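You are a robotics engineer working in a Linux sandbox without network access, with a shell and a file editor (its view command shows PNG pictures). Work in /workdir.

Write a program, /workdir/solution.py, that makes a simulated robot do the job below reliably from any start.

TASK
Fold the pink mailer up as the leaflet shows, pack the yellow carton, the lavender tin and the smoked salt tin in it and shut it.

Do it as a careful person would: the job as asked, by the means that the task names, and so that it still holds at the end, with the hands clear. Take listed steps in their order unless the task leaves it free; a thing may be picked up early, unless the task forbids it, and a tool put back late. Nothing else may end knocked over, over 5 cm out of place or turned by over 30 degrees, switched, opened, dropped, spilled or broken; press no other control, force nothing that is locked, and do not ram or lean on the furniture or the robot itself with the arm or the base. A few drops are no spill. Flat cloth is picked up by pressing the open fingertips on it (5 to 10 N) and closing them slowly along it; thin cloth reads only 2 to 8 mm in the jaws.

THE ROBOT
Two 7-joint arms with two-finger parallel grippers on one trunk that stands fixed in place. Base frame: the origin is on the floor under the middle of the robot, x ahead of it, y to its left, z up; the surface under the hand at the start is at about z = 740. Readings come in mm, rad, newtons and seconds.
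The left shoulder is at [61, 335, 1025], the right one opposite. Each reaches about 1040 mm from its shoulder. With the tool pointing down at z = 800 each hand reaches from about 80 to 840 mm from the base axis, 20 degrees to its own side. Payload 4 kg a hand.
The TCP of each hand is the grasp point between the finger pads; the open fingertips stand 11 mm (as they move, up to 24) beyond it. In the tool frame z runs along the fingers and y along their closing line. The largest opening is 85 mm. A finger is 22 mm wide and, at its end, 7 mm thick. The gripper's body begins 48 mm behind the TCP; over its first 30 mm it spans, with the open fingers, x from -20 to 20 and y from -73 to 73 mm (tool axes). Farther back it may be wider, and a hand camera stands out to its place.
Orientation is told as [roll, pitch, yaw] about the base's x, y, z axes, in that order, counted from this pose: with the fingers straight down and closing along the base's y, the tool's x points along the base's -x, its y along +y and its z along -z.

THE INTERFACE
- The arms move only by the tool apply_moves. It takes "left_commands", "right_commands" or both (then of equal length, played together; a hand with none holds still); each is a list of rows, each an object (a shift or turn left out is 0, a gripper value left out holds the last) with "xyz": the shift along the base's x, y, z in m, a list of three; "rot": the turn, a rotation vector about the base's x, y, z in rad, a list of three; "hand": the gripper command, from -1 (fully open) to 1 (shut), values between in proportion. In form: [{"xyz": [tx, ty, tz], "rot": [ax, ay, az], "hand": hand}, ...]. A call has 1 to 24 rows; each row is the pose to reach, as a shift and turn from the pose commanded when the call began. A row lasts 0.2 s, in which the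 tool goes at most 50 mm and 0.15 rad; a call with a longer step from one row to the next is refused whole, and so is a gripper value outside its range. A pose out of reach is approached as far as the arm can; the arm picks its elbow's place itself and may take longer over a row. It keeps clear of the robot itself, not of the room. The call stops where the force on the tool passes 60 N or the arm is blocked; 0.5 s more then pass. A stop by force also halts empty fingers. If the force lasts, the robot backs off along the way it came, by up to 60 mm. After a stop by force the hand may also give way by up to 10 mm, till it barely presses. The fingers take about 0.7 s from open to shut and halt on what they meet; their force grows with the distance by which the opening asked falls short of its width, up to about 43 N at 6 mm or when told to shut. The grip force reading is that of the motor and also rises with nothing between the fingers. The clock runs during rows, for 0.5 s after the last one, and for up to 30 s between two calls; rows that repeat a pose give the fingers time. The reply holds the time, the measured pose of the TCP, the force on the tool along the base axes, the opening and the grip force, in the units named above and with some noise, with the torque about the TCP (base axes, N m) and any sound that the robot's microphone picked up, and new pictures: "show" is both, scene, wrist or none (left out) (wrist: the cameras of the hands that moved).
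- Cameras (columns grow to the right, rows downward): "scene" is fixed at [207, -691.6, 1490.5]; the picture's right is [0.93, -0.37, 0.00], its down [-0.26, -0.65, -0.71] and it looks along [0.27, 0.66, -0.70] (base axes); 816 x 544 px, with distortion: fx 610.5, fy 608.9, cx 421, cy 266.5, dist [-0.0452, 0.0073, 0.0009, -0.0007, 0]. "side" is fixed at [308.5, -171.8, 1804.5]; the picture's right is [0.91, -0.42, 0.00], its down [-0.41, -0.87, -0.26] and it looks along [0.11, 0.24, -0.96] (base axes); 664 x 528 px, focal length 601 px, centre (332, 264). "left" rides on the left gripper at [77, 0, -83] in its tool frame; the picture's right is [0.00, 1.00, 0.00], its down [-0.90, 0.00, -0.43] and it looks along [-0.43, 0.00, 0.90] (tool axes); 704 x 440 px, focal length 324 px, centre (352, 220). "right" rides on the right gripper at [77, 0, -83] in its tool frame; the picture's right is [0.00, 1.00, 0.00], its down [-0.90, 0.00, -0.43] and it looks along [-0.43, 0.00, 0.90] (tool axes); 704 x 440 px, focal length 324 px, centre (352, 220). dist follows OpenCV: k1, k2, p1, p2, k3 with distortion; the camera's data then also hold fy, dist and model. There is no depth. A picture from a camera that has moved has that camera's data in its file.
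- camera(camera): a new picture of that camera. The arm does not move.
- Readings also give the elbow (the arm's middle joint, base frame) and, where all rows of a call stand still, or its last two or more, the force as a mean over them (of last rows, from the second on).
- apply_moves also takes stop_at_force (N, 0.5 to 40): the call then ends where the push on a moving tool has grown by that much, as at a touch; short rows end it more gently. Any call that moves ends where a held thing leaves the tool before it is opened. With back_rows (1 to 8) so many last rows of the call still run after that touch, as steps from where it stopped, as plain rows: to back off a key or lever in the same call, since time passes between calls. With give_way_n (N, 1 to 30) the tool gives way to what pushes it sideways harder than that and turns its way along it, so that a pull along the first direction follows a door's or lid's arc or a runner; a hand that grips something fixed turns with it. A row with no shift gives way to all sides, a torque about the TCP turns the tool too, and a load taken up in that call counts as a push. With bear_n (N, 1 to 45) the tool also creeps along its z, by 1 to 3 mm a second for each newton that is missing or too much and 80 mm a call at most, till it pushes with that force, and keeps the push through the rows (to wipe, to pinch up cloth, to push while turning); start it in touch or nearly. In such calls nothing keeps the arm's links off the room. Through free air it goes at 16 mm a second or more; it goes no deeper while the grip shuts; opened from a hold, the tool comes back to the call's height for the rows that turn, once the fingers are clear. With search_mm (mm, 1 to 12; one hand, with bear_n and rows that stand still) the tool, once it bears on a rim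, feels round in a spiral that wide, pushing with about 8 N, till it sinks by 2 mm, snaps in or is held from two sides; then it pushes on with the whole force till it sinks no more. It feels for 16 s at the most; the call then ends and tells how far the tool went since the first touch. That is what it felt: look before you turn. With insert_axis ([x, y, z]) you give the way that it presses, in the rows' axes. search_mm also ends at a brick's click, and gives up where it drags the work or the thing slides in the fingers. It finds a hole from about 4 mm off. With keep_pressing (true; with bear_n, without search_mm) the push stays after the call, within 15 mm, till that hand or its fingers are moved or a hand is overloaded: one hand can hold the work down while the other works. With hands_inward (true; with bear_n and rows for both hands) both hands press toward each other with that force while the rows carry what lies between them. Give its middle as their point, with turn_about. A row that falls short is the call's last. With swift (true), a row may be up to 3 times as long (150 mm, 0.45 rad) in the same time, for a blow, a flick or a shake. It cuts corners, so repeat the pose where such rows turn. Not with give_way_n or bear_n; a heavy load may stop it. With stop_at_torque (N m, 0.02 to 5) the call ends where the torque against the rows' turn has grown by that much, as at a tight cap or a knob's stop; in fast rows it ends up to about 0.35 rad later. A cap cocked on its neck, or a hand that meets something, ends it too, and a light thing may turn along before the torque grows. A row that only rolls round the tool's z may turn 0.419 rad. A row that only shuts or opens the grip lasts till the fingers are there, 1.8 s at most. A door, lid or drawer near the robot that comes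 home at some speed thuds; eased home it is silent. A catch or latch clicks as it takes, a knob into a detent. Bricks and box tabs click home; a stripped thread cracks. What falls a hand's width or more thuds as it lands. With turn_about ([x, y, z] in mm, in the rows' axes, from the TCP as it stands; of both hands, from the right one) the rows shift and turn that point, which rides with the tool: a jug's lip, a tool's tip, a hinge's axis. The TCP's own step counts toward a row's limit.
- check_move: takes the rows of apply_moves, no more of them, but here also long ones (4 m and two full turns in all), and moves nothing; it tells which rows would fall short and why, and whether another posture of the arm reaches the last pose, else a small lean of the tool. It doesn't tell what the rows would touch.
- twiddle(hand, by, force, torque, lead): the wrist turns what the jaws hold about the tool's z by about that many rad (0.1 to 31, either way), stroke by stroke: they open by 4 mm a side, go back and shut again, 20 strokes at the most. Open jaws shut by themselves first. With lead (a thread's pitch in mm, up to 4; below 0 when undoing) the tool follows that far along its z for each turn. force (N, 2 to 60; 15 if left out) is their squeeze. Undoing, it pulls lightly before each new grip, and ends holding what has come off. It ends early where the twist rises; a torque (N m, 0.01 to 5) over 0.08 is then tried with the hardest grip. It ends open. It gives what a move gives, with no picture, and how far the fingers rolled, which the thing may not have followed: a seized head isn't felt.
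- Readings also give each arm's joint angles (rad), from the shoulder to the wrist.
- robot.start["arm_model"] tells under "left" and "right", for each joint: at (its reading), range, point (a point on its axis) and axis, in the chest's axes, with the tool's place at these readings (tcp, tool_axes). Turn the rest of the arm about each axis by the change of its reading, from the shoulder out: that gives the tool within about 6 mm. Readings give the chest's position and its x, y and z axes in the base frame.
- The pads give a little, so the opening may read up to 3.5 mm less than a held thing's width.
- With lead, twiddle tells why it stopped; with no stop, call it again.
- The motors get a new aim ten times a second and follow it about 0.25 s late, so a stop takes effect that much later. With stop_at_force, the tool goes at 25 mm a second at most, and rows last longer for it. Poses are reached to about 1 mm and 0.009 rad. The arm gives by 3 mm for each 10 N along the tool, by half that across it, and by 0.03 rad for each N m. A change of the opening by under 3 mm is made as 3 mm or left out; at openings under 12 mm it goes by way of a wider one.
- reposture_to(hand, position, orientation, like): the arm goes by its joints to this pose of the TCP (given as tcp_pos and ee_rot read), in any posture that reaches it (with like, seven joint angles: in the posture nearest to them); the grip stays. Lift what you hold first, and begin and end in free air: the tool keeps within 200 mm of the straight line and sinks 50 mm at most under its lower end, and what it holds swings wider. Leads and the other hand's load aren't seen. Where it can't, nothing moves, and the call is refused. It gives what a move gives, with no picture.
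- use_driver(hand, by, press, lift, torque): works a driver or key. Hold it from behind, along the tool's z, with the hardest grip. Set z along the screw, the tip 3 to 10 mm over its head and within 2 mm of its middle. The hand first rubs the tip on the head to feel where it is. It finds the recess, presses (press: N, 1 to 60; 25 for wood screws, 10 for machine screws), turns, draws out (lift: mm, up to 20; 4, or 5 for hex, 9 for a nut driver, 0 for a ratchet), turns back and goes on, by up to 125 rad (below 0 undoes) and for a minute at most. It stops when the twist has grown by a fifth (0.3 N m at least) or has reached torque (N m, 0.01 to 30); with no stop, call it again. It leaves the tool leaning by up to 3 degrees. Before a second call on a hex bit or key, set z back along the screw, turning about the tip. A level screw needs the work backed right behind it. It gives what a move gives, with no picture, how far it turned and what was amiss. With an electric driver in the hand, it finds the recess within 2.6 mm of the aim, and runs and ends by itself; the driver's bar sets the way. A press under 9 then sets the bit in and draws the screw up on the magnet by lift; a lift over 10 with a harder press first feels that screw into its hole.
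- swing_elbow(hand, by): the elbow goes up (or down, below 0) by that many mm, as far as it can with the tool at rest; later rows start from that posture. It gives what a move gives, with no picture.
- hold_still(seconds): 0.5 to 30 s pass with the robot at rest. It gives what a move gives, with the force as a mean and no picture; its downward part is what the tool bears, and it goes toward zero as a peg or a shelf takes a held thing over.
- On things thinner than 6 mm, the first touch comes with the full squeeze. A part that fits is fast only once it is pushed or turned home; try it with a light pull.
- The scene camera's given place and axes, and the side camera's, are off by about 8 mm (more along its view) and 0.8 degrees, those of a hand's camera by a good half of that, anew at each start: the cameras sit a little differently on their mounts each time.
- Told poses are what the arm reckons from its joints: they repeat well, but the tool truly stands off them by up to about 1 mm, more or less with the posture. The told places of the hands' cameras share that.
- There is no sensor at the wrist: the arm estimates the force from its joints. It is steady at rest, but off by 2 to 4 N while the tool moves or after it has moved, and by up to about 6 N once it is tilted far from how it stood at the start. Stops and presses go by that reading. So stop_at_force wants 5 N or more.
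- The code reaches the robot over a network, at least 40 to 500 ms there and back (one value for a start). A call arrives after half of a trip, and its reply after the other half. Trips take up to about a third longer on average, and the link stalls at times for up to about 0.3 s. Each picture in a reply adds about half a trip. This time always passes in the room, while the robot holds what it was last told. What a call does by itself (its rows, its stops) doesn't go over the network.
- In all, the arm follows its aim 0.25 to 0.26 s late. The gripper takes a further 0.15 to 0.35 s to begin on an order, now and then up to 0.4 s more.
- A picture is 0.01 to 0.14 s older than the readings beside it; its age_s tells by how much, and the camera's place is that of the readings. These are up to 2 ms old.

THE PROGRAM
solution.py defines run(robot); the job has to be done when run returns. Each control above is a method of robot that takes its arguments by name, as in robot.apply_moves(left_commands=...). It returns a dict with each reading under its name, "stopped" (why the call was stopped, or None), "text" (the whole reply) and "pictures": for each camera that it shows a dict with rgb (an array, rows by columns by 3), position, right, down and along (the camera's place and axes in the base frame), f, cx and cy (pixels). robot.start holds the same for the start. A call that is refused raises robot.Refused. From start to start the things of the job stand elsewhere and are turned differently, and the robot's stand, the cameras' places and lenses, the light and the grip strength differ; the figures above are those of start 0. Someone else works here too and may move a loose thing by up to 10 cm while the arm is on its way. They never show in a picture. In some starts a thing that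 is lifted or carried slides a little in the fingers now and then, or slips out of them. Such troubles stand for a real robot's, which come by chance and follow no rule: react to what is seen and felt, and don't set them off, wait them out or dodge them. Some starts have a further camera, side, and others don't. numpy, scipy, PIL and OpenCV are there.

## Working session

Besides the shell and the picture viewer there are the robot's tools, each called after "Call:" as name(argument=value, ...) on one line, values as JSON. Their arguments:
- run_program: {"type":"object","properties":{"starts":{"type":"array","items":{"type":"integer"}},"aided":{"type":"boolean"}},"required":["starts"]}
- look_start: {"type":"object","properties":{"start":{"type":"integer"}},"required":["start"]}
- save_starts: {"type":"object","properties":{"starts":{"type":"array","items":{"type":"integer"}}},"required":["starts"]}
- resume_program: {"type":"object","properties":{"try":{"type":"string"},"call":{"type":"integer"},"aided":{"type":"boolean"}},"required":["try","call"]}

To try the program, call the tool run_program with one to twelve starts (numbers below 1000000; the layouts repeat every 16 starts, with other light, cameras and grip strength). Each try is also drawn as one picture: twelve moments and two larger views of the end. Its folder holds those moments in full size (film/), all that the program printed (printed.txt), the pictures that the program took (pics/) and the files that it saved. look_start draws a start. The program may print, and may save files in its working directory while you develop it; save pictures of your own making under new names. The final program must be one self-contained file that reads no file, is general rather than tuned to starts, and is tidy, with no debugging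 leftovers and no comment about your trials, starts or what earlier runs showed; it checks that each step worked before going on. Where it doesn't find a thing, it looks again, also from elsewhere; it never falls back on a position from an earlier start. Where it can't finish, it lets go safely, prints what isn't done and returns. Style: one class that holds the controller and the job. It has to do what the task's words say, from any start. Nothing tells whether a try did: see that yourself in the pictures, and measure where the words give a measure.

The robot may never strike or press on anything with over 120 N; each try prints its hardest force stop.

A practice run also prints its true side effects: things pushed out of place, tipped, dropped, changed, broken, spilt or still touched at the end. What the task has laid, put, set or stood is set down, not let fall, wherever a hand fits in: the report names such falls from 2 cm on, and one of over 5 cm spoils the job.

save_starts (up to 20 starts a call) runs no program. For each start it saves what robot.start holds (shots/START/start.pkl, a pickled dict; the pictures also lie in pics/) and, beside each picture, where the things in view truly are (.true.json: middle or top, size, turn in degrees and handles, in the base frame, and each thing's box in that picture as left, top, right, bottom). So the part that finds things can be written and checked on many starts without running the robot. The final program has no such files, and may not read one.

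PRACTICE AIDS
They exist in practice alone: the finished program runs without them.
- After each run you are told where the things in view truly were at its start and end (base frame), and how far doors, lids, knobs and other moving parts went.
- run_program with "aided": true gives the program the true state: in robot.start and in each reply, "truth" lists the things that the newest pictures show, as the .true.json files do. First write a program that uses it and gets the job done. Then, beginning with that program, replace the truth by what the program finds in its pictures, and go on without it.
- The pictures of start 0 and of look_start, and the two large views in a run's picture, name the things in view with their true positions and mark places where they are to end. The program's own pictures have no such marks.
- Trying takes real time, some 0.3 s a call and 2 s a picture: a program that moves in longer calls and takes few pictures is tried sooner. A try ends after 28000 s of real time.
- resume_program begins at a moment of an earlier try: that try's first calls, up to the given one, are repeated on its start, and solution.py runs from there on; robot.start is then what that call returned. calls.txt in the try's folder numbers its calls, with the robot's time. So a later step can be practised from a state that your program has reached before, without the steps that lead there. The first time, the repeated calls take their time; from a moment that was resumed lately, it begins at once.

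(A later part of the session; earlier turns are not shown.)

Call:
run_program(starts=[180,181,182,183,184,185,186,187,188,189,190,191])

```text
start 180: the program ran to its end; ended at 549 s after 267 calls; force stops 0; side effects: none; picture: runs/085_start180/film.png
truly, at the start (base frame, mm): pink mailer middle [403.0, 201.0, 741.0], turned -20.0 degrees; yellow carton middle [501.0, -37.0, 755.0], turned -104.0 degrees; pink mailer inside top [404.0, 205.0, 743.0], turned -20.0 degrees; lavender tin middle [657.0, -74.0, 756.0], turned -104.0 degrees; smoked salt tin middle [579.0, -55.0, 756.0], turned -104.0 degrees; orange prep tray middle [577.0, -55.0, 745.0], turned -104.0 degrees; pink mailer right back ear middle [533.0, 242.0, 741.0], turned to 0.0 degrees (shut 90.0, open 0.0); pink mailer back wall middle [432.0, 281.0, 741.0], turned to -0.0 degrees (shut 90.0, open 0.0); pink mailer right outer wall middle [514.0, 160.0, 741.0], turned to -0.0 degrees (shut 90.0, open 0.0); pink mailer right lid wing middle [554.0, 324.0, 741.0], turned to 0.0 degrees (shut 90.0, open 0.0); pink mailer right wall top middle [546.0, 148.0, 741.0], turned to 0.0 degrees (shut 90.0, open 0.0); pink mailer right front ear middle [476.0, 86.0, 741.0], turned to -0.0 degrees (shut 90.0, open 0.0); pink mailer lid middle [461.0, 359.0, 741.0], turned to -0.0 degrees (shut 90.0, open 0.0); pink mailer right inner wall middle [577.0, 137.0, 741.0], turned to 0.0 degrees (shut 90.0, open 0.0); napkin middle [576.0, -334.0, 757.0], its own corners [[554.0, -335.0, 740.0], [508.0, -407.0, 741.0], [603.0, -336.0, 741.0], [611.0, -210.0, 743.0]], 23% lying open; pink mailer front wall middle [374.0, 123.0, 741.0], turned to 0.0 degrees (shut 90.0, open 0.0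)
truly, at the end (base frame, mm): pink mailer middle [425.0, 234.0, 741.0], turned -91.0 degrees; yellow carton middle [402.0, 237.0, 754.0], turned -92.0 degrees; pink mailer inside top [429.0, 234.0, 743.0], turned -91.0 degrees; lavender tin middle [447.0, 280.0, 755.0], turned -102.0 degrees; smoked salt tin middle [448.0, 216.0, 755.0], turned -105.0 degrees; pink mailer right wall top middle [423.0, 149.0, 802.0], turned to 90.6 degrees (shut 90.0, open 0.0); pink mailer left wall top middle [426.0, 320.0, 802.0], turned to 93.0 degrees (shut 90.0, open 0.0); pink mailer right outer wall middle [423.0, 146.0, 772.0], turned to 89.5 degrees (shut 90.0, open 0.0); pink mailer right lid wing middle [424.0, 157.0, 778.0], turned to 89.0 degrees (shut 90.0, open 0.0); pink mailer left outer wall middle [426.0, 323.0, 772.0], turned to 89.6 degrees (shut 90.0, open 0.0); pink mailer left lid wing middle [427.0, 311.0, 778.0], turned to 90.0 degrees (shut 90.0, open 0.0); pink mailer right inner wall middle [423.0, 153.0, 772.0], turned to 88.8 degrees (shut 90.0, open 0.0); pink mailer left front ear middle [396.0, 320.0, 771.0], turned to 89.5 degrees (shut 90.0, open 0.0); pink mailer left inner wall middle [426.0, 316.0, 772.0], turned to 86.3 degrees (shut 90.0, open 0.0); pink mailer right back ear middle [453.0, 149.0, 770.0], turned to 89.5 degrees (shut 90.0, open 0.0); pink mailer left back ear middle [456.0, 319.0, 770.0], turned to 89.5 degrees (shut 90.0, open 0.0)
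truly, parts that move: pink mailer right back ear turns from 90 (shut) to 0 (open) degrees: 0 at the start, -78.8 to 172 on the way, 89.5 at the end; pink mailer back wall turns from 90 (shut) to 0 (open) degrees: -0 at the start, -0.1 to 163.8 on the way, 91.2 at the end; pink mailer right outer wall turns from 90 (shut) to 0 (open) degrees: -0 at the start, -0 to 90.5 on the way, 89.5 at the end; pink mailer right lid wing turns from 90 (shut) to 0 (open) degrees: 0 at the start, -0.1 to 164.6 on the way, 89 at the end; pink mailer right wall top turns from 90 (shut) to 0 (open) degrees: 0 at the start, -0.6 to 98.7 on the way, 90.6 at the end; pink mailer right front ear turns from 90 (shut) to 0 (open) degrees: -0 at the start, -60.7 to 158.7 on the way, 89.5 at the end; pink mailer lid turns from 90 (shut) to 0 (open) degrees: -0 at the start, -1.9 to 91.3 on the way, 91.3 at the end; pink mailer right inner wall turns from 90 (shut) to 0 (open) degrees: 0 at the start, 0 to 108.9 on the way, 88.8 at the end
The mailer is folded, packed and shut.

start 181: the program ran to its end; ended at 536 s after 267 calls; force stops 0; side effects: none; picture: runs/085_start181/film.png
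truly, at the start (base frame, mm): pink mailer middle [449.0, 219.0, 741.0], turned -42.0 degrees; yellow carton middle [498.0, -324.0, 755.0], turned 8.0 degrees; pink mailer inside top [452.0, 222.0, 743.0], turned -42.0 degrees; lavender tin middle [477.0, -166.0, 756.0], turned 8.0 degrees; smoked salt tin middle [488.0, -245.0, 756.0], turned 8.0 degrees; orange prep tray middle [488.0, -247.0, 745.0], turned 8.0 degrees; pink mailer right outer wall middle [539.0, 141.0, 741.0], turned to -0.0 degrees (shut 90.0, open 0.0); pink mailer right back ear middle [586.0, 210.0, 741.0], turned to 0.0 degrees (shut 90.0, open 0.0); pink mailer right wall top middle [564.0, 118.0, 741.0], turned to 0.0 degrees (shut 90.0, open 0.0); pink mailer back wall middle [506.0, 283.0, 741.0], turned to -0.0 degrees (shut 90.0, open 0.0); pink mailer right front ear middle [476.0, 85.0, 741.0], turned to -0.0 degrees (shut 90.0, open 0.0); pink mailer right inner wall middle [589.0, 96.0, 741.0], turned to 0.0 degrees (shut 90.0, open 0.0); pink mailer front wall middle [394.0, 156.0, 741.0], turned to 0.0 degrees (shut 90.0, open 0.0); pink mailer right lid wing middle [635.0, 279.0, 741.0], turned to 0.0 degrees (shut 90.0, open 0.0); mailer leaflet middle [770.0, 213.0, 873.0], turned -106.0 degrees; pink mailer lid middle [560.0, 345.0, 741.0], turned to -0.0 degrees (shut 90.0, open 0.0)
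truly, at the end (base frame, mm): pink mailer middle [428.0, 228.0, 741.0], turned -91.0 degrees; yellow carton middle [401.0, 227.0, 754.0], turned 89.0 degrees; pink mailer inside top [432.0, 228.0, 743.0], turned -91.0 degrees; lavender tin middle [449.0, 271.0, 755.0], turned 14.0 degrees; smoked salt tin middle [450.0, 207.0, 755.0], turned 7.0 degrees; pink mailer right wall top middle [427.0, 143.0, 803.0], turned to 90.0 degrees (shut 90.0, open 0.0); pink mailer left wall top middle [429.0, 313.0, 802.0], turned to 92.6 degrees (shut 90.0, open 0.0); pink mailer right outer wall middle [427.0, 139.0, 772.0], turned to 89.5 degrees (shut 90.0, open 0.0); pink mailer left outer wall middle [429.0, 316.0, 772.0], turned to 89.6 degrees (shut 90.0, open 0.0); pink mailer right lid wing middle [428.0, 150.0, 778.0], turned to 89.0 degrees (shut 90.0, open 0.0); pink mailer left lid wing middle [430.0, 305.0, 778.0], turned to 89.4 degrees (shut 90.0, open 0.0); pink mailer left front ear middle [398.0, 313.0, 771.0], turned to 89.5 degrees (shut 90.0, open 0.0); pink mailer right front ear middle [396.0, 143.0, 771.0], turned to 89.5 degrees (shut 90.0, open 0.0); pink mailer right inner wall middle [427.0, 146.0, 773.0], turned to 89.4 degrees (shut 90.0, open 0.0); pink mailer left inner wall middle [429.0, 309.0, 772.0], turned to 86.7 degrees (shut 90.0, open 0.0); pink mailer right back ear middle [456.0, 142.0, 770.0], turned to 89.5 degrees (shut 90.0, open 0.0)
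truly, parts that move: pink mailer right outer wall turns from 90 (shut) to 0 (open) degrees: -0 at the start, -0.1 to 90.5 on the way, 89.5 at the end; pink mailer right back ear turns from 90 (shut) to 0 (open) degrees: 0 at the start, -78.8 to 170.3 on the way, 89.5 at the end; pink mailer right wall top turns from 90 (shut) to 0 (open) degrees: 0 at the start, -0.7 to 98.2 on the way, 90 at the end; pink mailer back wall turns from 90 (shut) to 0 (open) degrees: -0 at the start, -0.1 to 163.6 on the way, 91.1 at the end; pink mailer right front ear turns from 90 (shut) to 0 (open) degrees: -0 at the start, -67.2 to 157.7 on the way, 89.5 at the end; pink mailer right inner wall turns from 90 (shut) to 0 (open) degrees: 0 at the start, 0 to 110.1 on the way, 89.4 at the end; pink mailer front wall turns from 90 (shut) to 0 (open) degrees: 0 at the start, 0 to 159.5 on the way, 89.3 at the end; pink mailer right lid wing turns from 90 (shut) to 0 (open) degrees: 0 at the start, -0.2 to 164.2 on the way, 89 at the end
The mailer is folded, packed and shut.

start 182: the program ran to its end; ended at 552 s after 266 calls; force stops 0; side effects: none; picture: runs/085_start182/film.png
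truly, at the start (base frame, mm): pink mailer middle [464.0, 230.0, 741.0], turned -73.0 degrees; yellow carton middle [673.0, 49.0, 755.0], turned -174.0 degrees; pink mailer inside top [468.0, 231.0, 743.0], turned -73.0 degrees; lavender tin middle [690.0, -110.0, 756.0], turned -174.0 degrees; smoked salt tin middle [682.0, -30.0, 756.0], turned -174.0 degrees; pink mailer left lid wing middle [596.0, 373.0, 741.0], turned to 0.0 degrees (shut 90.0, open 0.0); pink mailer left back ear middle [512.0, 358.0, 741.0], turned to 0.0 degrees (shut 90.0, open 0.0); pink mailer lid middle [624.0, 278.0, 741.0], turned to -0.0 degrees (shut 90.0, open 0.0); pink mailer back wall middle [545.0, 254.0, 741.0], turned to -0.0 degrees (shut 90.0, open 0.0); pink mailer tuck flap middle [700.0, 301.0, 741.0], turned to -0.0 degrees (shut 90.0, open 0.0); pink mailer left outer wall middle [429.0, 344.0, 741.0], turned to -0.0 degrees (shut 90.0, open 0.0); pink mailer left wall top middle [420.0, 376.0, 741.0], turned to 0.0 degrees (shut 90.0, open 0.0); pink mailer left inner wall middle [410.0, 408.0, 741.0], turned to 0.0 degrees (shut 90.0, open 0.0); pink mailer right lid wing middle [653.0, 183.0, 741.0], turned to 0.0 degrees (shut 90.0, open 0.0); pink mailer right back ear middle [575.0, 150.0, 741.0], turned to 0.0 degrees (shut 90.0, open 0.0); pink mailer left front ear middle [353.0, 310.0, 741.0], turned to -0.0 degrees (shut 90.0, open 0.0)
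truly, at the end (base frame, mm): pink mailer middle [425.0, 258.0, 741.0], turned -90.0 degrees; yellow carton middle [399.0, 258.0, 754.0], turned -90.0 degrees; pink mailer inside top [429.0, 258.0, 743.0], turned -90.0 degrees; lavender tin middle [446.0, 302.0, 755.0], turned -173.0 degrees; smoked salt tin middle [446.0, 237.0, 755.0], turned -174.0 degrees; pink mailer right wall top middle [425.0, 172.0, 803.0], turned to 89.6 degrees (shut 90.0, open 0.0); pink mailer left wall top middle [425.0, 343.0, 802.0], turned to 92.8 degrees (shut 90.0, open 0.0); pink mailer right outer wall middle [425.0, 169.0, 772.0], turned to 89.5 degrees (shut 90.0, open 0.0); pink mailer left outer wall middle [425.0, 346.0, 772.0], turned to 89.6 degrees (shut 90.0, open 0.0); pink mailer right lid wing middle [426.0, 180.0, 778.0], turned to 89.0 degrees (shut 90.0, open 0.0); pink mailer left lid wing middle [426.0, 335.0, 778.0], turned to 89.0 degrees (shut 90.0, open 0.0); pink mailer right front ear middle [394.0, 173.0, 771.0], turned to 89.5 degrees (shut 90.0, open 0.0); pink mailer right inner wall middle [425.0, 176.0, 773.0], turned to 89.7 degrees (shut 90.0, open 0.0); pink mailer left front ear middle [394.0, 343.0, 771.0], turned to 89.5 degrees (shut 90.0, open 0.0); pink mailer left inner wall middle [425.0, 339.0, 772.0], turned to 86.5 degrees (shut 90.0, open 0.0); pink mailer right back ear middle [454.0, 173.0, 770.0], turned to 89.5 degrees (shut 90.0, open 0.0)
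truly, parts that move: pink mailer left lid wing turns from 90 (shut) to 0 (open) degrees: 0 at the start, 0 to 164.1 on the way, 89 at the end; pink mailer left back ear turns from 90 (shut) to 0 (open) degrees: 0 at the start, -78.8 to 157.3 on the way, 90 at the end; pink mailer lid turns from 90 (shut) to 0 (open) degrees: -0 at the start, -1.7 to 91.3 on the way, 91.3 at the end; pink mailer back wall turns from 90 (shut) to 0 (open) degrees: -0 at the start, -0 to 163.6 on the way, 91.2 at the end; pink mailer tuck flap turns from 90 (shut) to 0 (open) degrees: -0 at the start, -0 to 125.3 on the way, 88.3 at the end; pink mailer left outer wall turns from 90 (shut) to 0 (open) degrees: -0 at the start, -0.2 to 90.4 on the way, 89.6 at the end; pink mailer left wall top turns from 90 (shut) to 0 (open) degrees: 0 at the start, -0.6 to 98.8 on the way, 92.8 at the end; pink mailer left inner wall turns from 90 (shut) to 0 (open) degrees: 0 at the start, 0 to 109.1 on the way, 86.5 at the end
The mailer is folded, packed and shut.

start 183: the program ran to its end; ended at 588 s after 311 calls; force stops 0; side effects: none; picture: runs/085_start183/film.png
truly, at the start (base frame, mm): pink mailer middle [497.0, 164.0, 741.0], turned -91.0 degrees; yellow carton middle [622.0, -260.0, 755.0], turned -68.0 degrees; pink mailer inside top [501.0, 163.0, 743.0], turned -91.0 degrees; lavender tin middle [771.0, -200.0, 756.0], turned -68.0 degrees; smoked salt tin middle [697.0, -230.0, 756.0], turned -68.0 degrees; pink mailer left outer wall middle [500.0, 282.0, 741.0], turned to -0.0 degrees (shut 90.0, open 0.0); pink mailer left wall top middle [500.0, 316.0, 741.0], turned to 0.0 degrees (shut 90.0, open 0.0); pink mailer left front ear middle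 [416.0, 274.0, 741.0], turned to -0.0 degrees (shut 90.0, open 0.0); pink mailer left back ear middle [583.0, 270.0, 741.0], turned to 0.0 degrees (shut 90.0, open 0.0); pink mailer front wall middle [413.0, 165.0, 741.0], turned to 0.0 degrees (shut 90.0, open 0.0); pink mailer back wall middle [582.0, 162.0, 741.0], turned to -0.0 degrees (shut 90.0, open 0.0); pink mailer left inner wall middle [501.0, 350.0, 741.0], turned to 0.0 degrees (shut 90.0, open 0.0); pink mailer left lid wing middle [667.0, 259.0, 741.0], turned to 0.0 degrees (shut 90.0, open 0.0); pink mailer right outer wall middle [495.0, 45.0, 741.0], turned to -0.0 degrees (shut 90.0, open 0.0); pink mailer lid middle [665.0, 160.0, 741.0], turned to -0.0 degrees (shut 90.0, open 0.0); pink mailer right front ear middle [412.0, 57.0, 741.0], turned to -0.0 degrees (shut 90.0, open 0.0)
truly, at the end (base frame, mm): pink mailer middle [453.0, 235.0, 741.0], turned -91.0 degrees; yellow carton middle [427.0, 236.0, 754.0], turned 88.0 degrees; pink mailer inside top [457.0, 235.0, 743.0], turned -91.0 degrees; lavender tin middle [475.0, 281.0, 755.0], turned -68.0 degrees; smoked salt tin middle [464.0, 217.0, 766.0], turned -70.0 degrees; pink mailer right wall top middle [451.0, 150.0, 802.0], turned to 90.8 degrees (shut 90.0, open 0.0); pink mailer left wall top middle [455.0, 320.0, 802.0], turned to 93.4 degrees (shut 90.0, open 0.0); pink mailer right outer wall middle [451.0, 146.0, 772.0], turned to 89.5 degrees (shut 90.0, open 0.0); pink mailer right lid wing middle [452.0, 158.0, 778.0], turned to 90.6 degrees (shut 90.0, open 0.0); pink mailer left outer wall middle [455.0, 323.0, 772.0], turned to 89.6 degrees (shut 90.0, open 0.0); pink mailer left lid wing middle [456.0, 312.0, 778.0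], turned to 89.0 degrees (shut 90.0, open 0.0); pink mailer right inner wall middle [451.0, 153.0, 772.0], turned to 88.6 degrees (shut 90.0, open 0.0); pink mailer left inner wall middle [455.0, 316.0, 772.0], turned to 85.9 degrees (shut 90.0, open 0.0); pink mailer lid middle [453.0, 235.0, 800.0], turned to 91.3 degrees (shut 90.0, open 0.0); pink mailer tuck flap middle [402.0, 236.0, 771.0], turned to 88.3 degrees (shut 90.0, open 0.0); pink mailer front wall middle [399.0, 236.0, 772.0], turned to 89.2 degrees (shut 90.0, open 0.0)
truly, parts that move: pink mailer left outer wall turns from 90 (shut) to 0 (open) degrees: -0 at the start, -0 to 90.4 on the way, 89.6 at the end; pink mailer left wall top turns from 90 (shut) to 0 (open) degrees: 0 at the start, -0.7 to 99.3 on the way, 93.4 at the end; pink mailer left front ear turns from 90 (shut) to 0 (open) degrees: -0 at the start, -65.2 to 157.4 on the way, 89.5 at the end; pink mailer left back ear turns from 90 (shut) to 0 (open) degrees: 0 at the start, -78.8 to 158.5 on the way, 89.5 at the end; pink mailer front wall turns from 90 (shut) to 0 (open) degrees: 0 at the start, 0 to 158.9 on the way, 89.2 at the end; pink mailer back wall turns from 90 (shut) to 0 (open) degrees: -0 at the start, -0 to 163.5 on the way, 91.2 at the end; pink mailer left inner wall turns from 90 (shut) to 0 (open) degrees: 0 at the start, 0 to 109.6 on the way, 85.9 at the end; pink mailer left lid wing turns from 90 (shut) to 0 (open) degrees: 0 at the start, 0 to 164.3 on the way, 89 at the end
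packing the smoked salt tin: stopped in row 14 (right hand): the held thing left the tool; the commanded pose is now the measured one
The mailer is folded, packed and shut.

start 184: the program ran to its end; ended at 594 s after 266 calls; force stops 0; side effects: none; picture: runs/085_start184/film.png
truly, at the start (base frame, mm): pink mailer middle [339.0, 149.0, 741.0], turned -75.0 degrees; yellow carton middle [306.0, -183.0, 755.0], turned -163.0 degrees; pink mailer inside top [343.0, 150.0, 743.0], turned -75.0 degrees; lavender tin middle [354.0, -336.0, 756.0], turned -163.0 degrees; smoked salt tin middle [330.0, -260.0, 756.0], turned -163.0 degrees; napkin middle [576.0, -484.0, 757.0], its own corners [[554.0, -485.0, 740.0], [509.0, -557.0, 741.0], [603.0, -486.0, 741.0], [611.0, -360.0, 743.0]], 23% lying open; pink mailer back wall middle [421.0, 172.0, 741.0], turned to -0.0 degrees (shut 90.0, open 0.0); pink mailer right back ear middle [448.0, 66.0, 741.0], turned to 0.0 degrees (shut 90.0, open 0.0); pink mailer lid middle [500.0, 193.0, 741.0], turned to -0.0 degrees (shut 90.0, open 0.0); pink mailer right lid wing middle [527.0, 97.0, 741.0], turned to 0.0 degrees (shut 90.0, open 0.0); pink mailer right outer wall middle [370.0, 35.0, 741.0], turned to -0.0 degrees (shut 90.0, open 0.0); pink mailer right wall top middle [379.0, 2.0, 741.0], turned to 0.0 degrees (shut 90.0, open 0.0); pink mailer left back ear middle [391.0, 276.0, 741.0], turned to 0.0 degrees (shut 90.0, open 0.0); orange prep tray middle [330.0, -258.0, 745.0], turned -163.0 degrees; pink mailer tuck flap middle [577.0, 214.0, 741.0], turned to -0.0 degrees (shut 90.0, open 0.0); pink mailer left lid wing middle [475.0, 289.0, 741.0], turned to 0.0 degrees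 (shut 90.0, open 0.0)
truly, at the end (base frame, mm): pink mailer middle [426.0, 232.0, 741.0], turned -91.0 degrees; yellow carton middle [402.0, 233.0, 754.0], turned -92.0 degrees; pink mailer inside top [430.0, 232.0, 743.0], turned -91.0 degrees; lavender tin middle [449.0, 277.0, 755.0], turned -83.0 degrees; smoked salt tin middle [448.0, 213.0, 755.0], turned -95.0 degrees; pink mailer right wall top middle [423.0, 147.0, 803.0], turned to 90.4 degrees (shut 90.0, open 0.0); pink mailer left wall top middle [428.0, 317.0, 802.0], turned to 93.0 degrees (shut 90.0, open 0.0); pink mailer left outer wall middle [428.0, 321.0, 772.0], turned to 89.6 degrees (shut 90.0, open 0.0); pink mailer right outer wall middle [423.0, 144.0, 772.0], turned to 89.5 degrees (shut 90.0, open 0.0); pink mailer left lid wing middle [428.0, 310.0, 778.0], turned to 89.0 degrees (shut 90.0, open 0.0); pink mailer right lid wing middle [425.0, 155.0, 778.0], turned to 89.0 degrees (shut 90.0, open 0.0); pink mailer left front ear middle [397.0, 318.0, 771.0], turned to 89.5 degrees (shut 90.0, open 0.0); pink mailer right inner wall middle [423.0, 151.0, 772.0], turned to 88.9 degrees (shut 90.0, open 0.0); pink mailer right front ear middle [393.0, 148.0, 771.0], turned to 89.5 degrees (shut 90.0, open 0.0); pink mailer left inner wall middle [428.0, 314.0, 772.0], turned to 86.3 degrees (shut 90.0, open 0.0); pink mailer right back ear middle [453.0, 146.0, 770.0], turned to 89.5 degrees (shut 90.0, open 0.0)
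truly, parts that move: pink mailer back wall turns from 90 (shut) to 0 (open) degrees: -0 at the start, -0.1 to 163.6 on the way, 91.2 at the end; pink mailer right back ear turns from 90 (shut) to 0 (open) degrees: 0 at the start, -78.8 to 172 on the way, 89.5 at the end; pink mailer lid turns from 90 (shut) to 0 (open) degrees: -0 at the start, -1.9 to 91.3 on the way, 91.3 at the end; pink mailer right lid wing turns from 90 (shut) to 0 (open) degrees: 0 at the start, 0 to 164.3 on the way, 89 at the end; pink mailer right outer wall turns from 90 (shut) to 0 (open) degrees: -0 at the start, -0 to 90.5 on the way, 89.5 at the end; pink mailer right wall top turns from 90 (shut) to 0 (open) degrees: 0 at the start, -0.6 to 98.6 on the way, 90.4 at the end; pink mailer left back ear turns from 90 (shut) to 0 (open) degrees: 0 at the start, -78.8 to 158.7 on the way, 89.5 at the end; pink mailer tuck flap turns from 90 (shut) to 0 (open) degrees: -0 at the start, -0 to 124.9 on the way, 88.3 at the end
The mailer is folded, packed and shut.

start 185: the program ran to its end; ended at 585 s after 267 calls; force stops 0; side effects: none; picture: runs/085_start185/film.png
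truly, at the start (base frame, mm): pink mailer middle [312.0, 215.0, 741.0], turned -99.0 degrees; yellow carton middle [390.0, -310.0, 755.0], turned 2.0 degrees; pink mailer inside top [316.0, 214.0, 743.0], turned -99.0 degrees; lavender tin middle [384.0, -150.0, 756.0], turned 2.0 degrees; smoked salt tin middle [387.0, -230.0, 756.0], turned 2.0 degrees; pink mailer lid middle [477.0, 190.0, 741.0], turned to -0.0 degrees (shut 90.0, open 0.0); pink mailer tuck flap middle [556.0, 178.0, 741.0], turned to -0.0 degrees (shut 90.0, open 0.0); pink mailer left lid wing middle [493.0, 288.0, 741.0], turned to 0.0 degrees (shut 90.0, open 0.0); pink mailer back wall middle [396.0, 202.0, 741.0], turned to -0.0 degrees (shut 90.0, open 0.0); pink mailer right lid wing middle [463.0, 91.0, 741.0], turned to 0.0 degrees (shut 90.0, open 0.0); orange prep tray middle [387.0, -232.0, 745.0], turned 2.0 degrees; mailer leaflet middle [749.0, 141.0, 873.0], turned -94.0 degrees; pink mailer left back ear middle [410.0, 310.0, 741.0], turned to 0.0 degrees (shut 90.0, open 0.0); pink mailer right back ear middle [377.0, 95.0, 741.0], turned to 0.0 degrees (shut 90.0, open 0.0); napkin middle [576.0, -434.0, 757.0], its own corners [[554.0, -435.0, 740.0], [509.0, -507.0, 741.0], [603.0, -436.0, 741.0], [611.0, -310.0, 743.0]], 23% lying open; pink mailer left outer wall middle [330.0, 333.0, 741.0], turned to -0.0 degrees (shut 90.0, open 0.0)
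truly, at the end (base frame, mm): pink mailer middle [425.0, 229.0, 741.0], turned -90.0 degrees; yellow carton middle [401.0, 229.0, 754.0], turned 90.0 degrees; pink mailer inside top [429.0, 229.0, 743.0], turned -90.0 degrees; lavender tin middle [446.0, 274.0, 755.0], turned 26.0 degrees; smoked salt tin middle [446.0, 209.0, 755.0], turned 42.0 degrees; pink mailer left wall top middle [425.0, 315.0, 802.0], turned to 92.8 degrees (shut 90.0, open 0.0); pink mailer right wall top middle [425.0, 144.0, 803.0], turned to 89.6 degrees (shut 90.0, open 0.0); pink mailer left outer wall middle [425.0, 318.0, 772.0], turned to 89.6 degrees (shut 90.0, open 0.0); pink mailer right outer wall middle [425.0, 141.0, 772.0], turned to 89.5 degrees (shut 90.0, open 0.0); pink mailer right lid wing middle [426.0, 152.0, 778.0], turned to 89.0 degrees (shut 90.0, open 0.0); pink mailer left lid wing middle [426.0, 304.0, 778.0], turned to 96.1 degrees (shut 90.0, open 0.0); pink mailer left front ear middle [395.0, 315.0, 771.0], turned to 89.5 degrees (shut 90.0, open 0.0); pink mailer right front ear middle [394.0, 144.0, 771.0], turned to 89.5 degrees (shut 90.0, open 0.0); pink mailer right inner wall middle [425.0, 148.0, 773.0], turned to 89.8 degrees (shut 90.0, open 0.0); pink mailer left inner wall middle [425.0, 311.0, 772.0], turned to 86.5 degrees (shut 90.0, open 0.0); pink mailer left back ear middle [455.0, 314.0, 770.0], turned to 89.5 degrees (shut 90.0, open 0.0)
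truly, parts that move: pink mailer lid turns from 90 (shut) to 0 (open) degrees: -0 at the start, -1.9 to 91.3 on the way, 91.3 at the end; pink mailer tuck flap turns from 90 (shut) to 0 (open) degrees: -0 at the start, -0 to 123.8 on the way, 88.3 at the end; pink mailer left lid wing turns from 90 (shut) to 0 (open) degrees: 0 at the start, 0 to 163.9 on the way, 96.1 at the end; pink mailer back wall turns from 90 (shut) to 0 (open) degrees: -0 at the start, -0.1 to 164.1 on the way, 91.2 at the end; pink mailer right lid wing turns from 90 (shut) to 0 (open) degrees: 0 at the start, 0 to 163.8 on the way, 89 at the end; pink mailer left back ear turns from 90 (shut) to 0 (open) degrees: 0 at the start, -78.8 to 156.1 on the way, 89.5 at the end; pink mailer right back ear turns from 90 (shut) to 0 (open) degrees: 0 at the start, -78.8 to 169.2 on the way, 89.5 at the end; pink mailer left outer wall turns from 90 (shut) to 0 (open) degrees: -0 at the start, -0 to 90.4 on the way, 89.6 at the end
The mailer is folded, packed and shut.

start 186: the program ran to its end; ended at 512 s after 271 calls; force stops 0; side effects: none; picture: runs/085_start186/film.png
truly, at the start (base frame, mm): pink mailer middle [455.0, 150.0, 741.0], turned -110.0 degrees; yellow carton middle [416.0, -212.0, 755.0], turned -107.0 degrees; pink mailer inside top [459.0, 149.0, 743.0], turned -110.0 degrees; lavender tin middle [569.0, -259.0, 756.0], turned -107.0 degrees; smoked salt tin middle [493.0, -235.0, 756.0], turned -107.0 degrees; pink mailer left outer wall middle [496.0, 262.0, 741.0], turned to -0.0 degrees (shut 90.0, open 0.0); pink mailer left back ear middle [570.0, 223.0, 741.0], turned to 0.0 degrees (shut 90.0, open 0.0); pink mailer left wall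 top middle [508.0, 294.0, 741.0], turned to 0.0 degrees (shut 90.0, open 0.0); pink mailer back wall middle [534.0, 121.0, 741.0], turned to -0.0 degrees (shut 90.0, open 0.0); pink mailer left front ear middle [415.0, 281.0, 741.0], turned to -0.0 degrees (shut 90.0, open 0.0); pink mailer left inner wall middle [519.0, 325.0, 741.0], turned to 0.0 degrees (shut 90.0, open 0.0); pink mailer front wall middle [376.0, 179.0, 741.0], turned to 0.0 degrees (shut 90.0, open 0.0); orange prep tray middle [491.0, -235.0, 745.0], turned -107.0 degrees; pink mailer left lid wing middle [647.0, 185.0, 741.0], turned to 0.0 degrees (shut 90.0, open 0.0); pink mailer lid middle [612.0, 92.0, 741.0], turned to -0.0 degrees (shut 90.0, open 0.0); pink mailer right back ear middle [495.0, 19.0, 741.0], turned to 0.0 degrees (shut 90.0, open 0.0)
truly, at the end (base frame, mm): pink mailer middle [422.0, 230.0, 741.0], turned -91.0 degrees; yellow carton middle [399.0, 230.0, 754.0], turned -91.0 degrees; pink mailer inside top [426.0, 229.0, 743.0], turned -91.0 degrees; lavender tin middle [446.0, 274.0, 755.0], turned -108.0 degrees; smoked salt tin middle [446.0, 209.0, 755.0], turned -116.0 degrees; pink mailer right wall top middle [421.0, 144.0, 803.0], turned to 90.4 degrees (shut 90.0, open 0.0); pink mailer left wall top middle [424.0, 315.0, 802.0], turned to 92.8 degrees (shut 90.0, open 0.0); pink mailer right outer wall middle [421.0, 141.0, 772.0], turned to 89.5 degrees (shut 90.0, open 0.0); pink mailer right lid wing middle [422.0, 152.0, 778.0], turned to 89.0 degrees (shut 90.0, open 0.0); pink mailer left outer wall middle [424.0, 318.0, 772.0], turned to 89.6 degrees (shut 90.0, open 0.0); pink mailer left lid wing middle [425.0, 307.0, 778.0], turned to 89.0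 degrees (shut 90.0, open 0.0); pink mailer right inner wall middle [421.0, 148.0, 772.0], turned to 88.9 degrees (shut 90.0, open 0.0); pink mailer right front ear middle [390.0, 145.0, 771.0], turned to 89.5 degrees (shut 90.0, open 0.0); pink mailer left front ear middle [393.0, 315.0, 771.0], turned to 89.5 degrees (shut 90.0, open 0.0); pink mailer left inner wall middle [424.0, 311.0, 772.0], turned to 86.5 degrees (shut 90.0, open 0.0); pink mailer right back ear middle [451.0, 144.0, 770.0], turned to 89.5 degrees (shut 90.0, open 0.0)
truly, parts that move: pink mailer left outer wall turns from 90 (shut) to 0 (open) degrees: -0 at the start, -0.1 to 90.4 on the way, 89.6 at the end; pink mailer left back ear turns from 90 (shut) to 0 (open) degrees: 0 at the start, -78.8 to 155.9 on the way, 89.5 at the end; pink mailer left wall top turns from 90 (shut) to 0 (open) degrees: 0 at the start, -0.6 to 99.2 on the way, 92.8 at the end; pink mailer back wall turns from 90 (shut) to 0 (open) degrees: -0 at the start, -0 to 163.7 on the way, 91.2 at the end; pink mailer left front ear turns from 90 (shut) to 0 (open) degrees: -0 at the start, -67.9 to 159.3 on the way, 89.5 at the end; pink mailer left inner wall turns from 90 (shut) to 0 (open) degrees: 0 at the start, 0 to 109.5 on the way, 86.5 at the end; pink mailer front wall turns from 90 (shut) to 0 (open) degrees: 0 at the start, 0 to 159.7 on the way, 89.2 at the end; pink mailer left lid wing turns from 90 (shut) to 0 (open) degrees: 0 at the start, 0 to 164.1 on the way, 89 at the end
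The mailer is folded, packed and shut.

start 187: the program ran to its end; ended at 590 s after 268 calls; force stops 0; side effects: none; picture: runs/085_start187/film.png
truly, at the start (base frame, mm): pink mailer middle [399.0, 277.0, 741.0], turned -89.0 degrees; yellow carton middle [667.0, -112.0, 755.0], turned 92.0 degrees; pink mailer inside top [403.0, 277.0, 743.0], turned -89.0 degrees; lavender tin middle [507.0, -118.0, 756.0], turned 92.0 degrees; smoked salt tin middle [587.0, -115.0, 756.0], turned 92.0 degrees; pink mailer back wall middle [484.0, 277.0, 741.0], turned to -0.0 degrees (shut 90.0, open 0.0); pink mailer right back ear middle [483.0, 169.0, 741.0], turned to 0.0 degrees (shut 90.0, open 0.0); orange prep tray middle [589.0, -115.0, 745.0], turned 92.0 degrees; pink mailer lid middle [566.0, 278.0, 741.0], turned to -0.0 degrees (shut 90.0, open 0.0); pink mailer right lid wing middle [568.0, 179.0, 741.0], turned to 0.0 degrees (shut 90.0, open 0.0); pink mailer right outer wall middle [400.0, 158.0, 741.0], turned to -0.0 degrees (shut 90.0, open 0.0); pink mailer left back ear middle [481.0, 386.0, 741.0], turned to 0.0 degrees (shut 90.0, open 0.0); pink mailer right wall top middle [400.0, 124.0, 741.0], turned to 0.0 degrees (shut 90.0, open 0.0); pink mailer left lid wing middle [566.0, 377.0, 741.0], turned to 0.0 degrees (shut 90.0, open 0.0); pink mailer tuck flap middle [646.0, 279.0, 741.0], turned to -0.0 degrees (shut 90.0, open 0.0); pink mailer front wall middle [315.0, 276.0, 741.0], turned to 0.0 degrees (shut 90.0, open 0.0)
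truly, at the end (base frame, mm): pink mailer middle [423.0, 233.0, 741.0], turned -90.0 degrees; yellow carton middle [399.0, 233.0, 754.0], turned 90.0 degrees; pink mailer inside top [427.0, 233.0, 743.0], turned -90.0 degrees; lavender tin middle [444.0, 279.0, 755.0], turned 93.0 degrees; smoked salt tin middle [445.0, 215.0, 755.0], turned 94.0 degrees; pink mailer left wall top middle [423.0, 318.0, 802.0], turned to 92.9 degrees (shut 90.0, open 0.0); pink mailer right wall top middle [423.0, 148.0, 803.0], turned to 90.1 degrees (shut 90.0, open 0.0); pink mailer left outer wall middle [423.0, 321.0, 772.0], turned to 89.6 degrees (shut 90.0, open 0.0); pink mailer right outer wall middle [423.0, 144.0, 772.0], turned to 89.5 degrees (shut 90.0, open 0.0); pink mailer left lid wing middle [424.0, 310.0, 778.0], turned to 89.0 degrees (shut 90.0, open 0.0); pink mailer right lid wing middle [424.0, 156.0, 778.0], turned to 90.4 degrees (shut 90.0, open 0.0); pink mailer left front ear middle [392.0, 318.0, 771.0], turned to 89.5 degrees (shut 90.0, open 0.0); pink mailer left inner wall middle [423.0, 314.0, 772.0], turned to 86.4 degrees (shut 90.0, open 0.0); pink mailer left back ear middle [452.0, 318.0, 770.0], turned to 89.5 degrees (shut 90.0, open 0.0); pink mailer right back ear middle [453.0, 148.0, 770.0], turned to 89.5 degrees (shut 90.0, open 0.0); pink mailer lid middle [423.0, 233.0, 800.0], turned to 91.3 degrees (shut 90.0, open 0.0)
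truly, parts that move: pink mailer back wall turns from 90 (shut) to 0 (open) degrees: -0 at the start, -0.1 to 163.8 on the way, 91.2 at the end; pink mailer right back ear turns from 90 (shut) to 0 (open) degrees: 0 at the start, -78.8 to 172 on the way, 89.5 at the end; pink mailer lid turns from 90 (shut) to 0 (open) degrees: -0 at the start, -2.3 to 91.3 on the way, 91.3 at the end; pink mailer right lid wing turns from 90 (shut) to 0 (open) degrees: 0 at the start, -0.2 to 166.9 on the way, 90.4 at the end; pink mailer right outer wall turns from 90 (shut) to 0 (open) degrees: -0 at the start, -0 to 90.5 on the way, 89.5 at the end; pink mailer left back ear turns from 90 (shut) to 0 (open) degrees: 0 at the start, -78.8 to 158.6 on the way, 89.5 at the end; pink mailer right wall top turns from 90 (shut) to 0 (open) degrees: 0 at the start, -0.6 to 99 on the way, 90.1 at the end; pink mailer left lid wing turns from 90 (shut) to 0 (open) degrees: 0 at the start, 0 to 164.6 on the way, 89 at the end
The mailer is folded, packed and shut.

start 188: the program ran to its end; ended at 516 s after 266 calls; force stops 0; side effects: none; picture: runs/085_start188/film.png
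truly, at the start (base frame, mm): pink mailer middle [383.0, 133.0, 741.0], turned -62.0 degrees; yellow carton middle [497.0, -393.0, 755.0], turned 28.0 degrees; pink mailer inside top [386.0, 135.0, 743.0], turned -62.0 degrees; lavender tin middle [421.0, -253.0, 756.0], turned 28.0 degrees; smoked salt tin middle [459.0, -323.0, 756.0], turned 28.0 degrees; napkin middle [626.0, -534.0, 757.0], its own corners [[604.0, -535.0, 740.0], [559.0, -607.0, 741.0], [653.0, -536.0, 741.0], [661.0, -410.0, 743.0]], 23% lying open; orange prep tray middle [460.0, -325.0, 745.0], turned 28.0 degrees; pink mailer right outer wall middle [439.0, 28.0, 741.0], turned to -0.0 degrees (shut 90.0, open 0.0); pink mailer right back ear middle [508.0, 77.0, 741.0], turned to 0.0 degrees (shut 90.0, open 0.0); pink mailer right wall top middle [455.0, -2.0, 741.0], turned to 0.0 degrees (shut 90.0, open 0.0); pink mailer right inner wall middle [471.0, -31.0, 741.0], turned to 0.0 degrees (shut 90.0, open 0.0); pink mailer back wall middle [457.0, 173.0, 741.0], turned to -0.0 degrees (shut 90.0, open 0.0); pink mailer right front ear middle [361.0, -2.0, 741.0], turned to -0.0 degrees (shut 90.0, open 0.0); pink mailer right lid wing middle [578.0, 125.0, 741.0], turned to 0.0 degrees (shut 90.0, open 0.0); pink mailer front wall middle [309.0, 93.0, 741.0], turned to 0.0 degrees (shut 90.0, open 0.0); pink mailer lid middle [530.0, 212.0, 741.0], turned to -0.0 degrees (shut 90.0, open 0.0)
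truly, at the end (base frame, mm): pink mailer middle [424.0, 233.0, 741.0], turned -90.0 degrees; yellow carton middle [401.0, 235.0, 754.0], turned 89.0 degrees; pink mailer inside top [428.0, 233.0, 743.0], turned -90.0 degrees; lavender tin middle [448.0, 279.0, 755.0], turned 45.0 degrees; smoked salt tin middle [447.0, 214.0, 755.0], turned 28.0 degrees; pink mailer right wall top middle [424.0, 147.0, 803.0], turned to 90.2 degrees (shut 90.0, open 0.0); pink mailer left wall top middle [424.0, 318.0, 802.0], turned to 92.9 degrees (shut 90.0, open 0.0); pink mailer right outer wall middle [424.0, 144.0, 772.0], turned to 89.5 degrees (shut 90.0, open 0.0); pink mailer right lid wing middle [425.0, 155.0, 778.0], turned to 89.0 degrees (shut 90.0, open 0.0); pink mailer left outer wall middle [424.0, 321.0, 772.0], turned to 89.6 degrees (shut 90.0, open 0.0); pink mailer right front ear middle [393.0, 147.0, 771.0], turned to 89.5 degrees (shut 90.0, open 0.0); pink mailer left lid wing middle [425.0, 310.0, 778.0], turned to 89.0 degrees (shut 90.0, open 0.0); pink mailer right inner wall middle [424.0, 151.0, 773.0], turned to 89.1 degrees (shut 90.0, open 0.0); pink mailer left front ear middle [394.0, 318.0, 771.0], turned to 89.5 degrees (shut 90.0, open 0.0); pink mailer left inner wall middle [424.0, 314.0, 772.0], turned to 86.4 degrees (shut 90.0, open 0.0); pink mailer right back ear middle [454.0, 147.0, 770.0], turned to 89.5 degrees (shut 90.0, open 0.0)
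truly, parts that move: pink mailer right outer wall turns from 90 (shut) to 0 (open) degrees: -0 at the start, -0 to 90.5 on the way, 89.5 at the end; pink mailer right back ear turns from 90 (shut) to 0 (open) degrees: 0 at the start, -78.8 to 171.9 on the way, 89.5 at the end; pink mailer right wall top turns from 90 (shut) to 0 (open) degrees: 0 at the start, -0.6 to 98.7 on the way, 90.2 at the end; pink mailer right inner wall turns from 90 (shut) to 0 (open) degrees: 0 at the start, 0 to 109.7 on the way, 89.1 at the end; pink mailer back wall turns from 90 (shut) to 0 (open) degrees: -0 at the start, -0.1 to 163.7 on the way, 91.2 at the end; pink mailer right front ear turns from 90 (shut) to 0 (open) degrees: -0 at the start, -68.6 to 158.1 on the way, 89.5 at the end; pink mailer right lid wing turns from 90 (shut) to 0 (open) degrees: 0 at the start, -0.3 to 164.3 on the way, 89 at the end; pink mailer front wall turns from 90 (shut) to 0 (open) degrees: 0 at the start, 0 to 159.8 on the way, 89.2 at the end
The mailer is folded, packed and shut.

start 189: the program ran to its end; ended at 587 s after 269 calls; force stops 0; side effects: none; picture: runs/085_start189/film.png
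truly, at the start (base frame, mm): pink mailer middle [426.0, 306.0, 741.0], turned -57.0 degrees; yellow carton middle [515.0, -32.0, 755.0], turned -97.0 degrees; pink mailer inside top [429.0, 308.0, 743.0], turned -57.0 degrees; lavender tin middle [674.0, -53.0, 756.0], turned -97.0 degrees; smoked salt tin middle [595.0, -42.0, 756.0], turned -97.0 degrees; pink mailer left lid wing middle [513.0, 480.0, 741.0], turned to 0.0 degrees (shut 90.0, open 0.0); pink mailer left back ear middle [436.0, 442.0, 741.0], turned to 0.0 degrees (shut 90.0, open 0.0); pink mailer back wall middle [497.0, 352.0, 741.0], turned to -0.0 degrees (shut 90.0, open 0.0); pink mailer lid middle [566.0, 397.0, 741.0], turned to -0.0 degrees (shut 90.0, open 0.0); pink mailer left outer wall middle [361.0, 406.0, 741.0], turned to -0.0 degrees (shut 90.0, open 0.0); pink mailer tuck flap middle [633.0, 440.0, 741.0], turned to -0.0 degrees (shut 90.0, open 0.0); pink mailer left wall top middle [343.0, 434.0, 741.0], turned to 0.0 degrees (shut 90.0, open 0.0); pink mailer right lid wing middle [621.0, 313.0, 741.0], turned to 0.0 degrees (shut 90.0, open 0.0); pink mailer right back ear middle [555.0, 260.0, 741.0], turned to 0.0 degrees (shut 90.0, open 0.0); orange prep tray middle [593.0, -42.0, 745.0], turned -97.0 degrees; pink mailer left inner wall middle [325.0, 462.0, 741.0], turned to 0.0 degrees (shut 90.0, open 0.0)
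truly, at the end (base frame, mm): pink mailer middle [424.0, 235.0, 741.0], turned -90.0 degrees; yellow carton middle [401.0, 237.0, 754.0], turned -91.0 degrees; pink mailer inside top [428.0, 235.0, 743.0], turned -90.0 degrees; lavender tin middle [447.0, 282.0, 755.0], turned -101.0 degrees; smoked salt tin middle [446.0, 217.0, 755.0], turned -98.0 degrees; pink mailer right wall top middle [424.0, 150.0, 803.0], turned to 89.7 degrees (shut 90.0, open 0.0); pink mailer left wall top middle [424.0, 320.0, 802.0], turned to 93.3 degrees (shut 90.0, open 0.0); pink mailer right outer wall middle [424.0, 146.0, 772.0], turned to 89.5 degrees (shut 90.0, open 0.0); pink mailer right lid wing middle [424.0, 160.0, 778.0], turned to 96.1 degrees (shut 90.0, open 0.0); pink mailer left outer wall middle [424.0, 323.0, 772.0], turned to 89.6 degrees (shut 90.0, open 0.0); pink mailer right front ear middle [393.0, 150.0, 771.0], turned to 89.5 degrees (shut 90.0, open 0.0); pink mailer left lid wing middle [425.0, 312.0, 778.0], turned to 89.0 degrees (shut 90.0, open 0.0); pink mailer right inner wall middle [424.0, 153.0, 773.0], turned to 89.6 degrees (shut 90.0, open 0.0); pink mailer left front ear middle [393.0, 320.0, 771.0], turned to 89.5 degrees (shut 90.0, open 0.0); pink mailer left inner wall middle [424.0, 316.0, 772.0], turned to 86.0 degrees (shut 90.0, open 0.0); pink mailer right back ear middle [453.0, 150.0, 770.0], turned to 89.5 degrees (shut 90.0, open 0.0)
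truly, parts that move: pink mailer left lid wing turns from 90 (shut) to 0 (open) degrees: 0 at the start, 0 to 164.5 on the way, 89 at the end; pink mailer left back ear turns from 90 (shut) to 0 (open) degrees: 0 at the start, -78.8 to 159.7 on the way, 89.5 at the end; pink mailer back wall turns from 90 (shut) to 0 (open) degrees: -0 at the start, -0.1 to 163.7 on the way, 91.2 at the end; pink mailer lid turns from 90 (shut) to 0 (open) degrees: -0 at the start, -2.2 to 91.3 on the way, 91.3 at the end; pink mailer left outer wall turns from 90 (shut) to 0 (open) degrees: -0 at the start, -0.2 to 90.4 on the way, 89.6 at the end; pink mailer tuck flap turns from 90 (shut) to 0 (open) degrees: -0 at the start, -0 to 124.9 on the way, 88.3 at the end; pink mailer left wall top turns from 90 (shut) to 0 (open) degrees: 0 at the start, -0.6 to 99.1 on the way, 93.3 at the end; pink mailer right lid wing turns from 90 (shut) to 0 (open) degrees: 0 at the start, -0.4 to 164.4 on the way, 96.1 at the end
The mailer is folded, packed and shut.

start 190: the program ran to its end; ended at 499 s after 267 calls; force stops 0; side effects: none; picture: runs/085_start190/film.png
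truly, at the start (base frame, mm): pink mailer middle [465.0, 305.0, 741.0], turned -155.0 degrees; yellow carton middle [426.0, -188.0, 755.0], turned -18.0 degrees; pink mailer inside top [466.0, 302.0, 743.0], turned -155.0 degrees; lavender tin middle [476.0, -36.0, 756.0], turned -18.0 degrees; smoked salt tin middle [451.0, -112.0, 756.0], turned -18.0 degrees; orange prep tray middle [450.0, -114.0, 745.0], turned -18.0 degrees; pink mailer back wall middle [501.0, 229.0, 741.0], turned to -0.0 degrees (shut 90.0, open 0.0); pink mailer front wall middle [429.0, 381.0, 741.0], turned to 0.0 degrees (shut 90.0, open 0.0); pink mailer right outer wall middle [357.0, 254.0, 741.0], turned to -0.0 degrees (shut 90.0, open 0.0); pink mailer right back ear middle [402.0, 184.0, 741.0], turned to 0.0 degrees (shut 90.0, open 0.0); pink mailer left outer wall middle [572.0, 356.0, 741.0], turned to -0.0 degrees (shut 90.0, open 0.0); pink mailer right front ear middle [331.0, 334.0, 741.0], turned to -0.0 degrees (shut 90.0, open 0.0); pink mailer tuck flap middle [570.0, 82.0, 741.0], turned to -0.0 degrees (shut 90.0, open 0.0); pink mailer left back ear middle [598.0, 277.0, 741.0], turned to 0.0 degrees (shut 90.0, open 0.0); pink mailer right wall top middle [326.0, 240.0, 741.0], turned to -0.0 degrees (shut 90.0, open 0.0); pink mailer left front ear middle [527.0, 427.0, 741.0], turned to -0.0 degrees (shut 90.0, open 0.0)
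truly, at the end (base frame, mm): pink mailer middle [426.0, 231.0, 741.0], turned -91.0 degrees; yellow carton middle [405.0, 233.0, 754.0], turned 88.0 degrees; pink mailer inside top [430.0, 231.0, 743.0], turned -91.0 degrees; lavender tin middle [451.0, 278.0, 755.0], turned -23.0 degrees; smoked salt tin middle [446.0, 212.0, 755.0], turned -15.0 degrees; pink mailer right wall top middle [424.0, 146.0, 802.0], turned to 90.6 degrees (shut 90.0, open 0.0); pink mailer left wall top middle [428.0, 316.0, 802.0], turned to 92.7 degrees (shut 90.0, open 0.0); pink mailer right outer wall middle [424.0, 142.0, 772.0], turned to 89.5 degrees (shut 90.0, open 0.0); pink mailer right lid wing middle [425.0, 153.0, 778.0], turned to 89.0 degrees (shut 90.0, open 0.0); pink mailer left outer wall middle [428.0, 319.0, 772.0], turned to 89.6 degrees (shut 90.0, open 0.0); pink mailer left lid wing middle [428.0, 308.0, 778.0], turned to 89.0 degrees (shut 90.0, open 0.0); pink mailer right inner wall middle [424.0, 149.0, 772.0], turned to 88.7 degrees (shut 90.0, open 0.0); pink mailer right front ear middle [393.0, 146.0, 771.0], turned to 89.5 degrees (shut 90.0, open 0.0); pink mailer left front ear middle [397.0, 317.0, 771.0], turned to 89.5 degrees (shut 90.0, open 0.0); pink mailer left inner wall middle [428.0, 312.0, 772.0], turned to 86.6 degrees (shut 90.0, open 0.0); pink mailer right back ear middle [453.0, 145.0, 770.0], turned to 89.5 degrees (shut 90.0, open 0.0)
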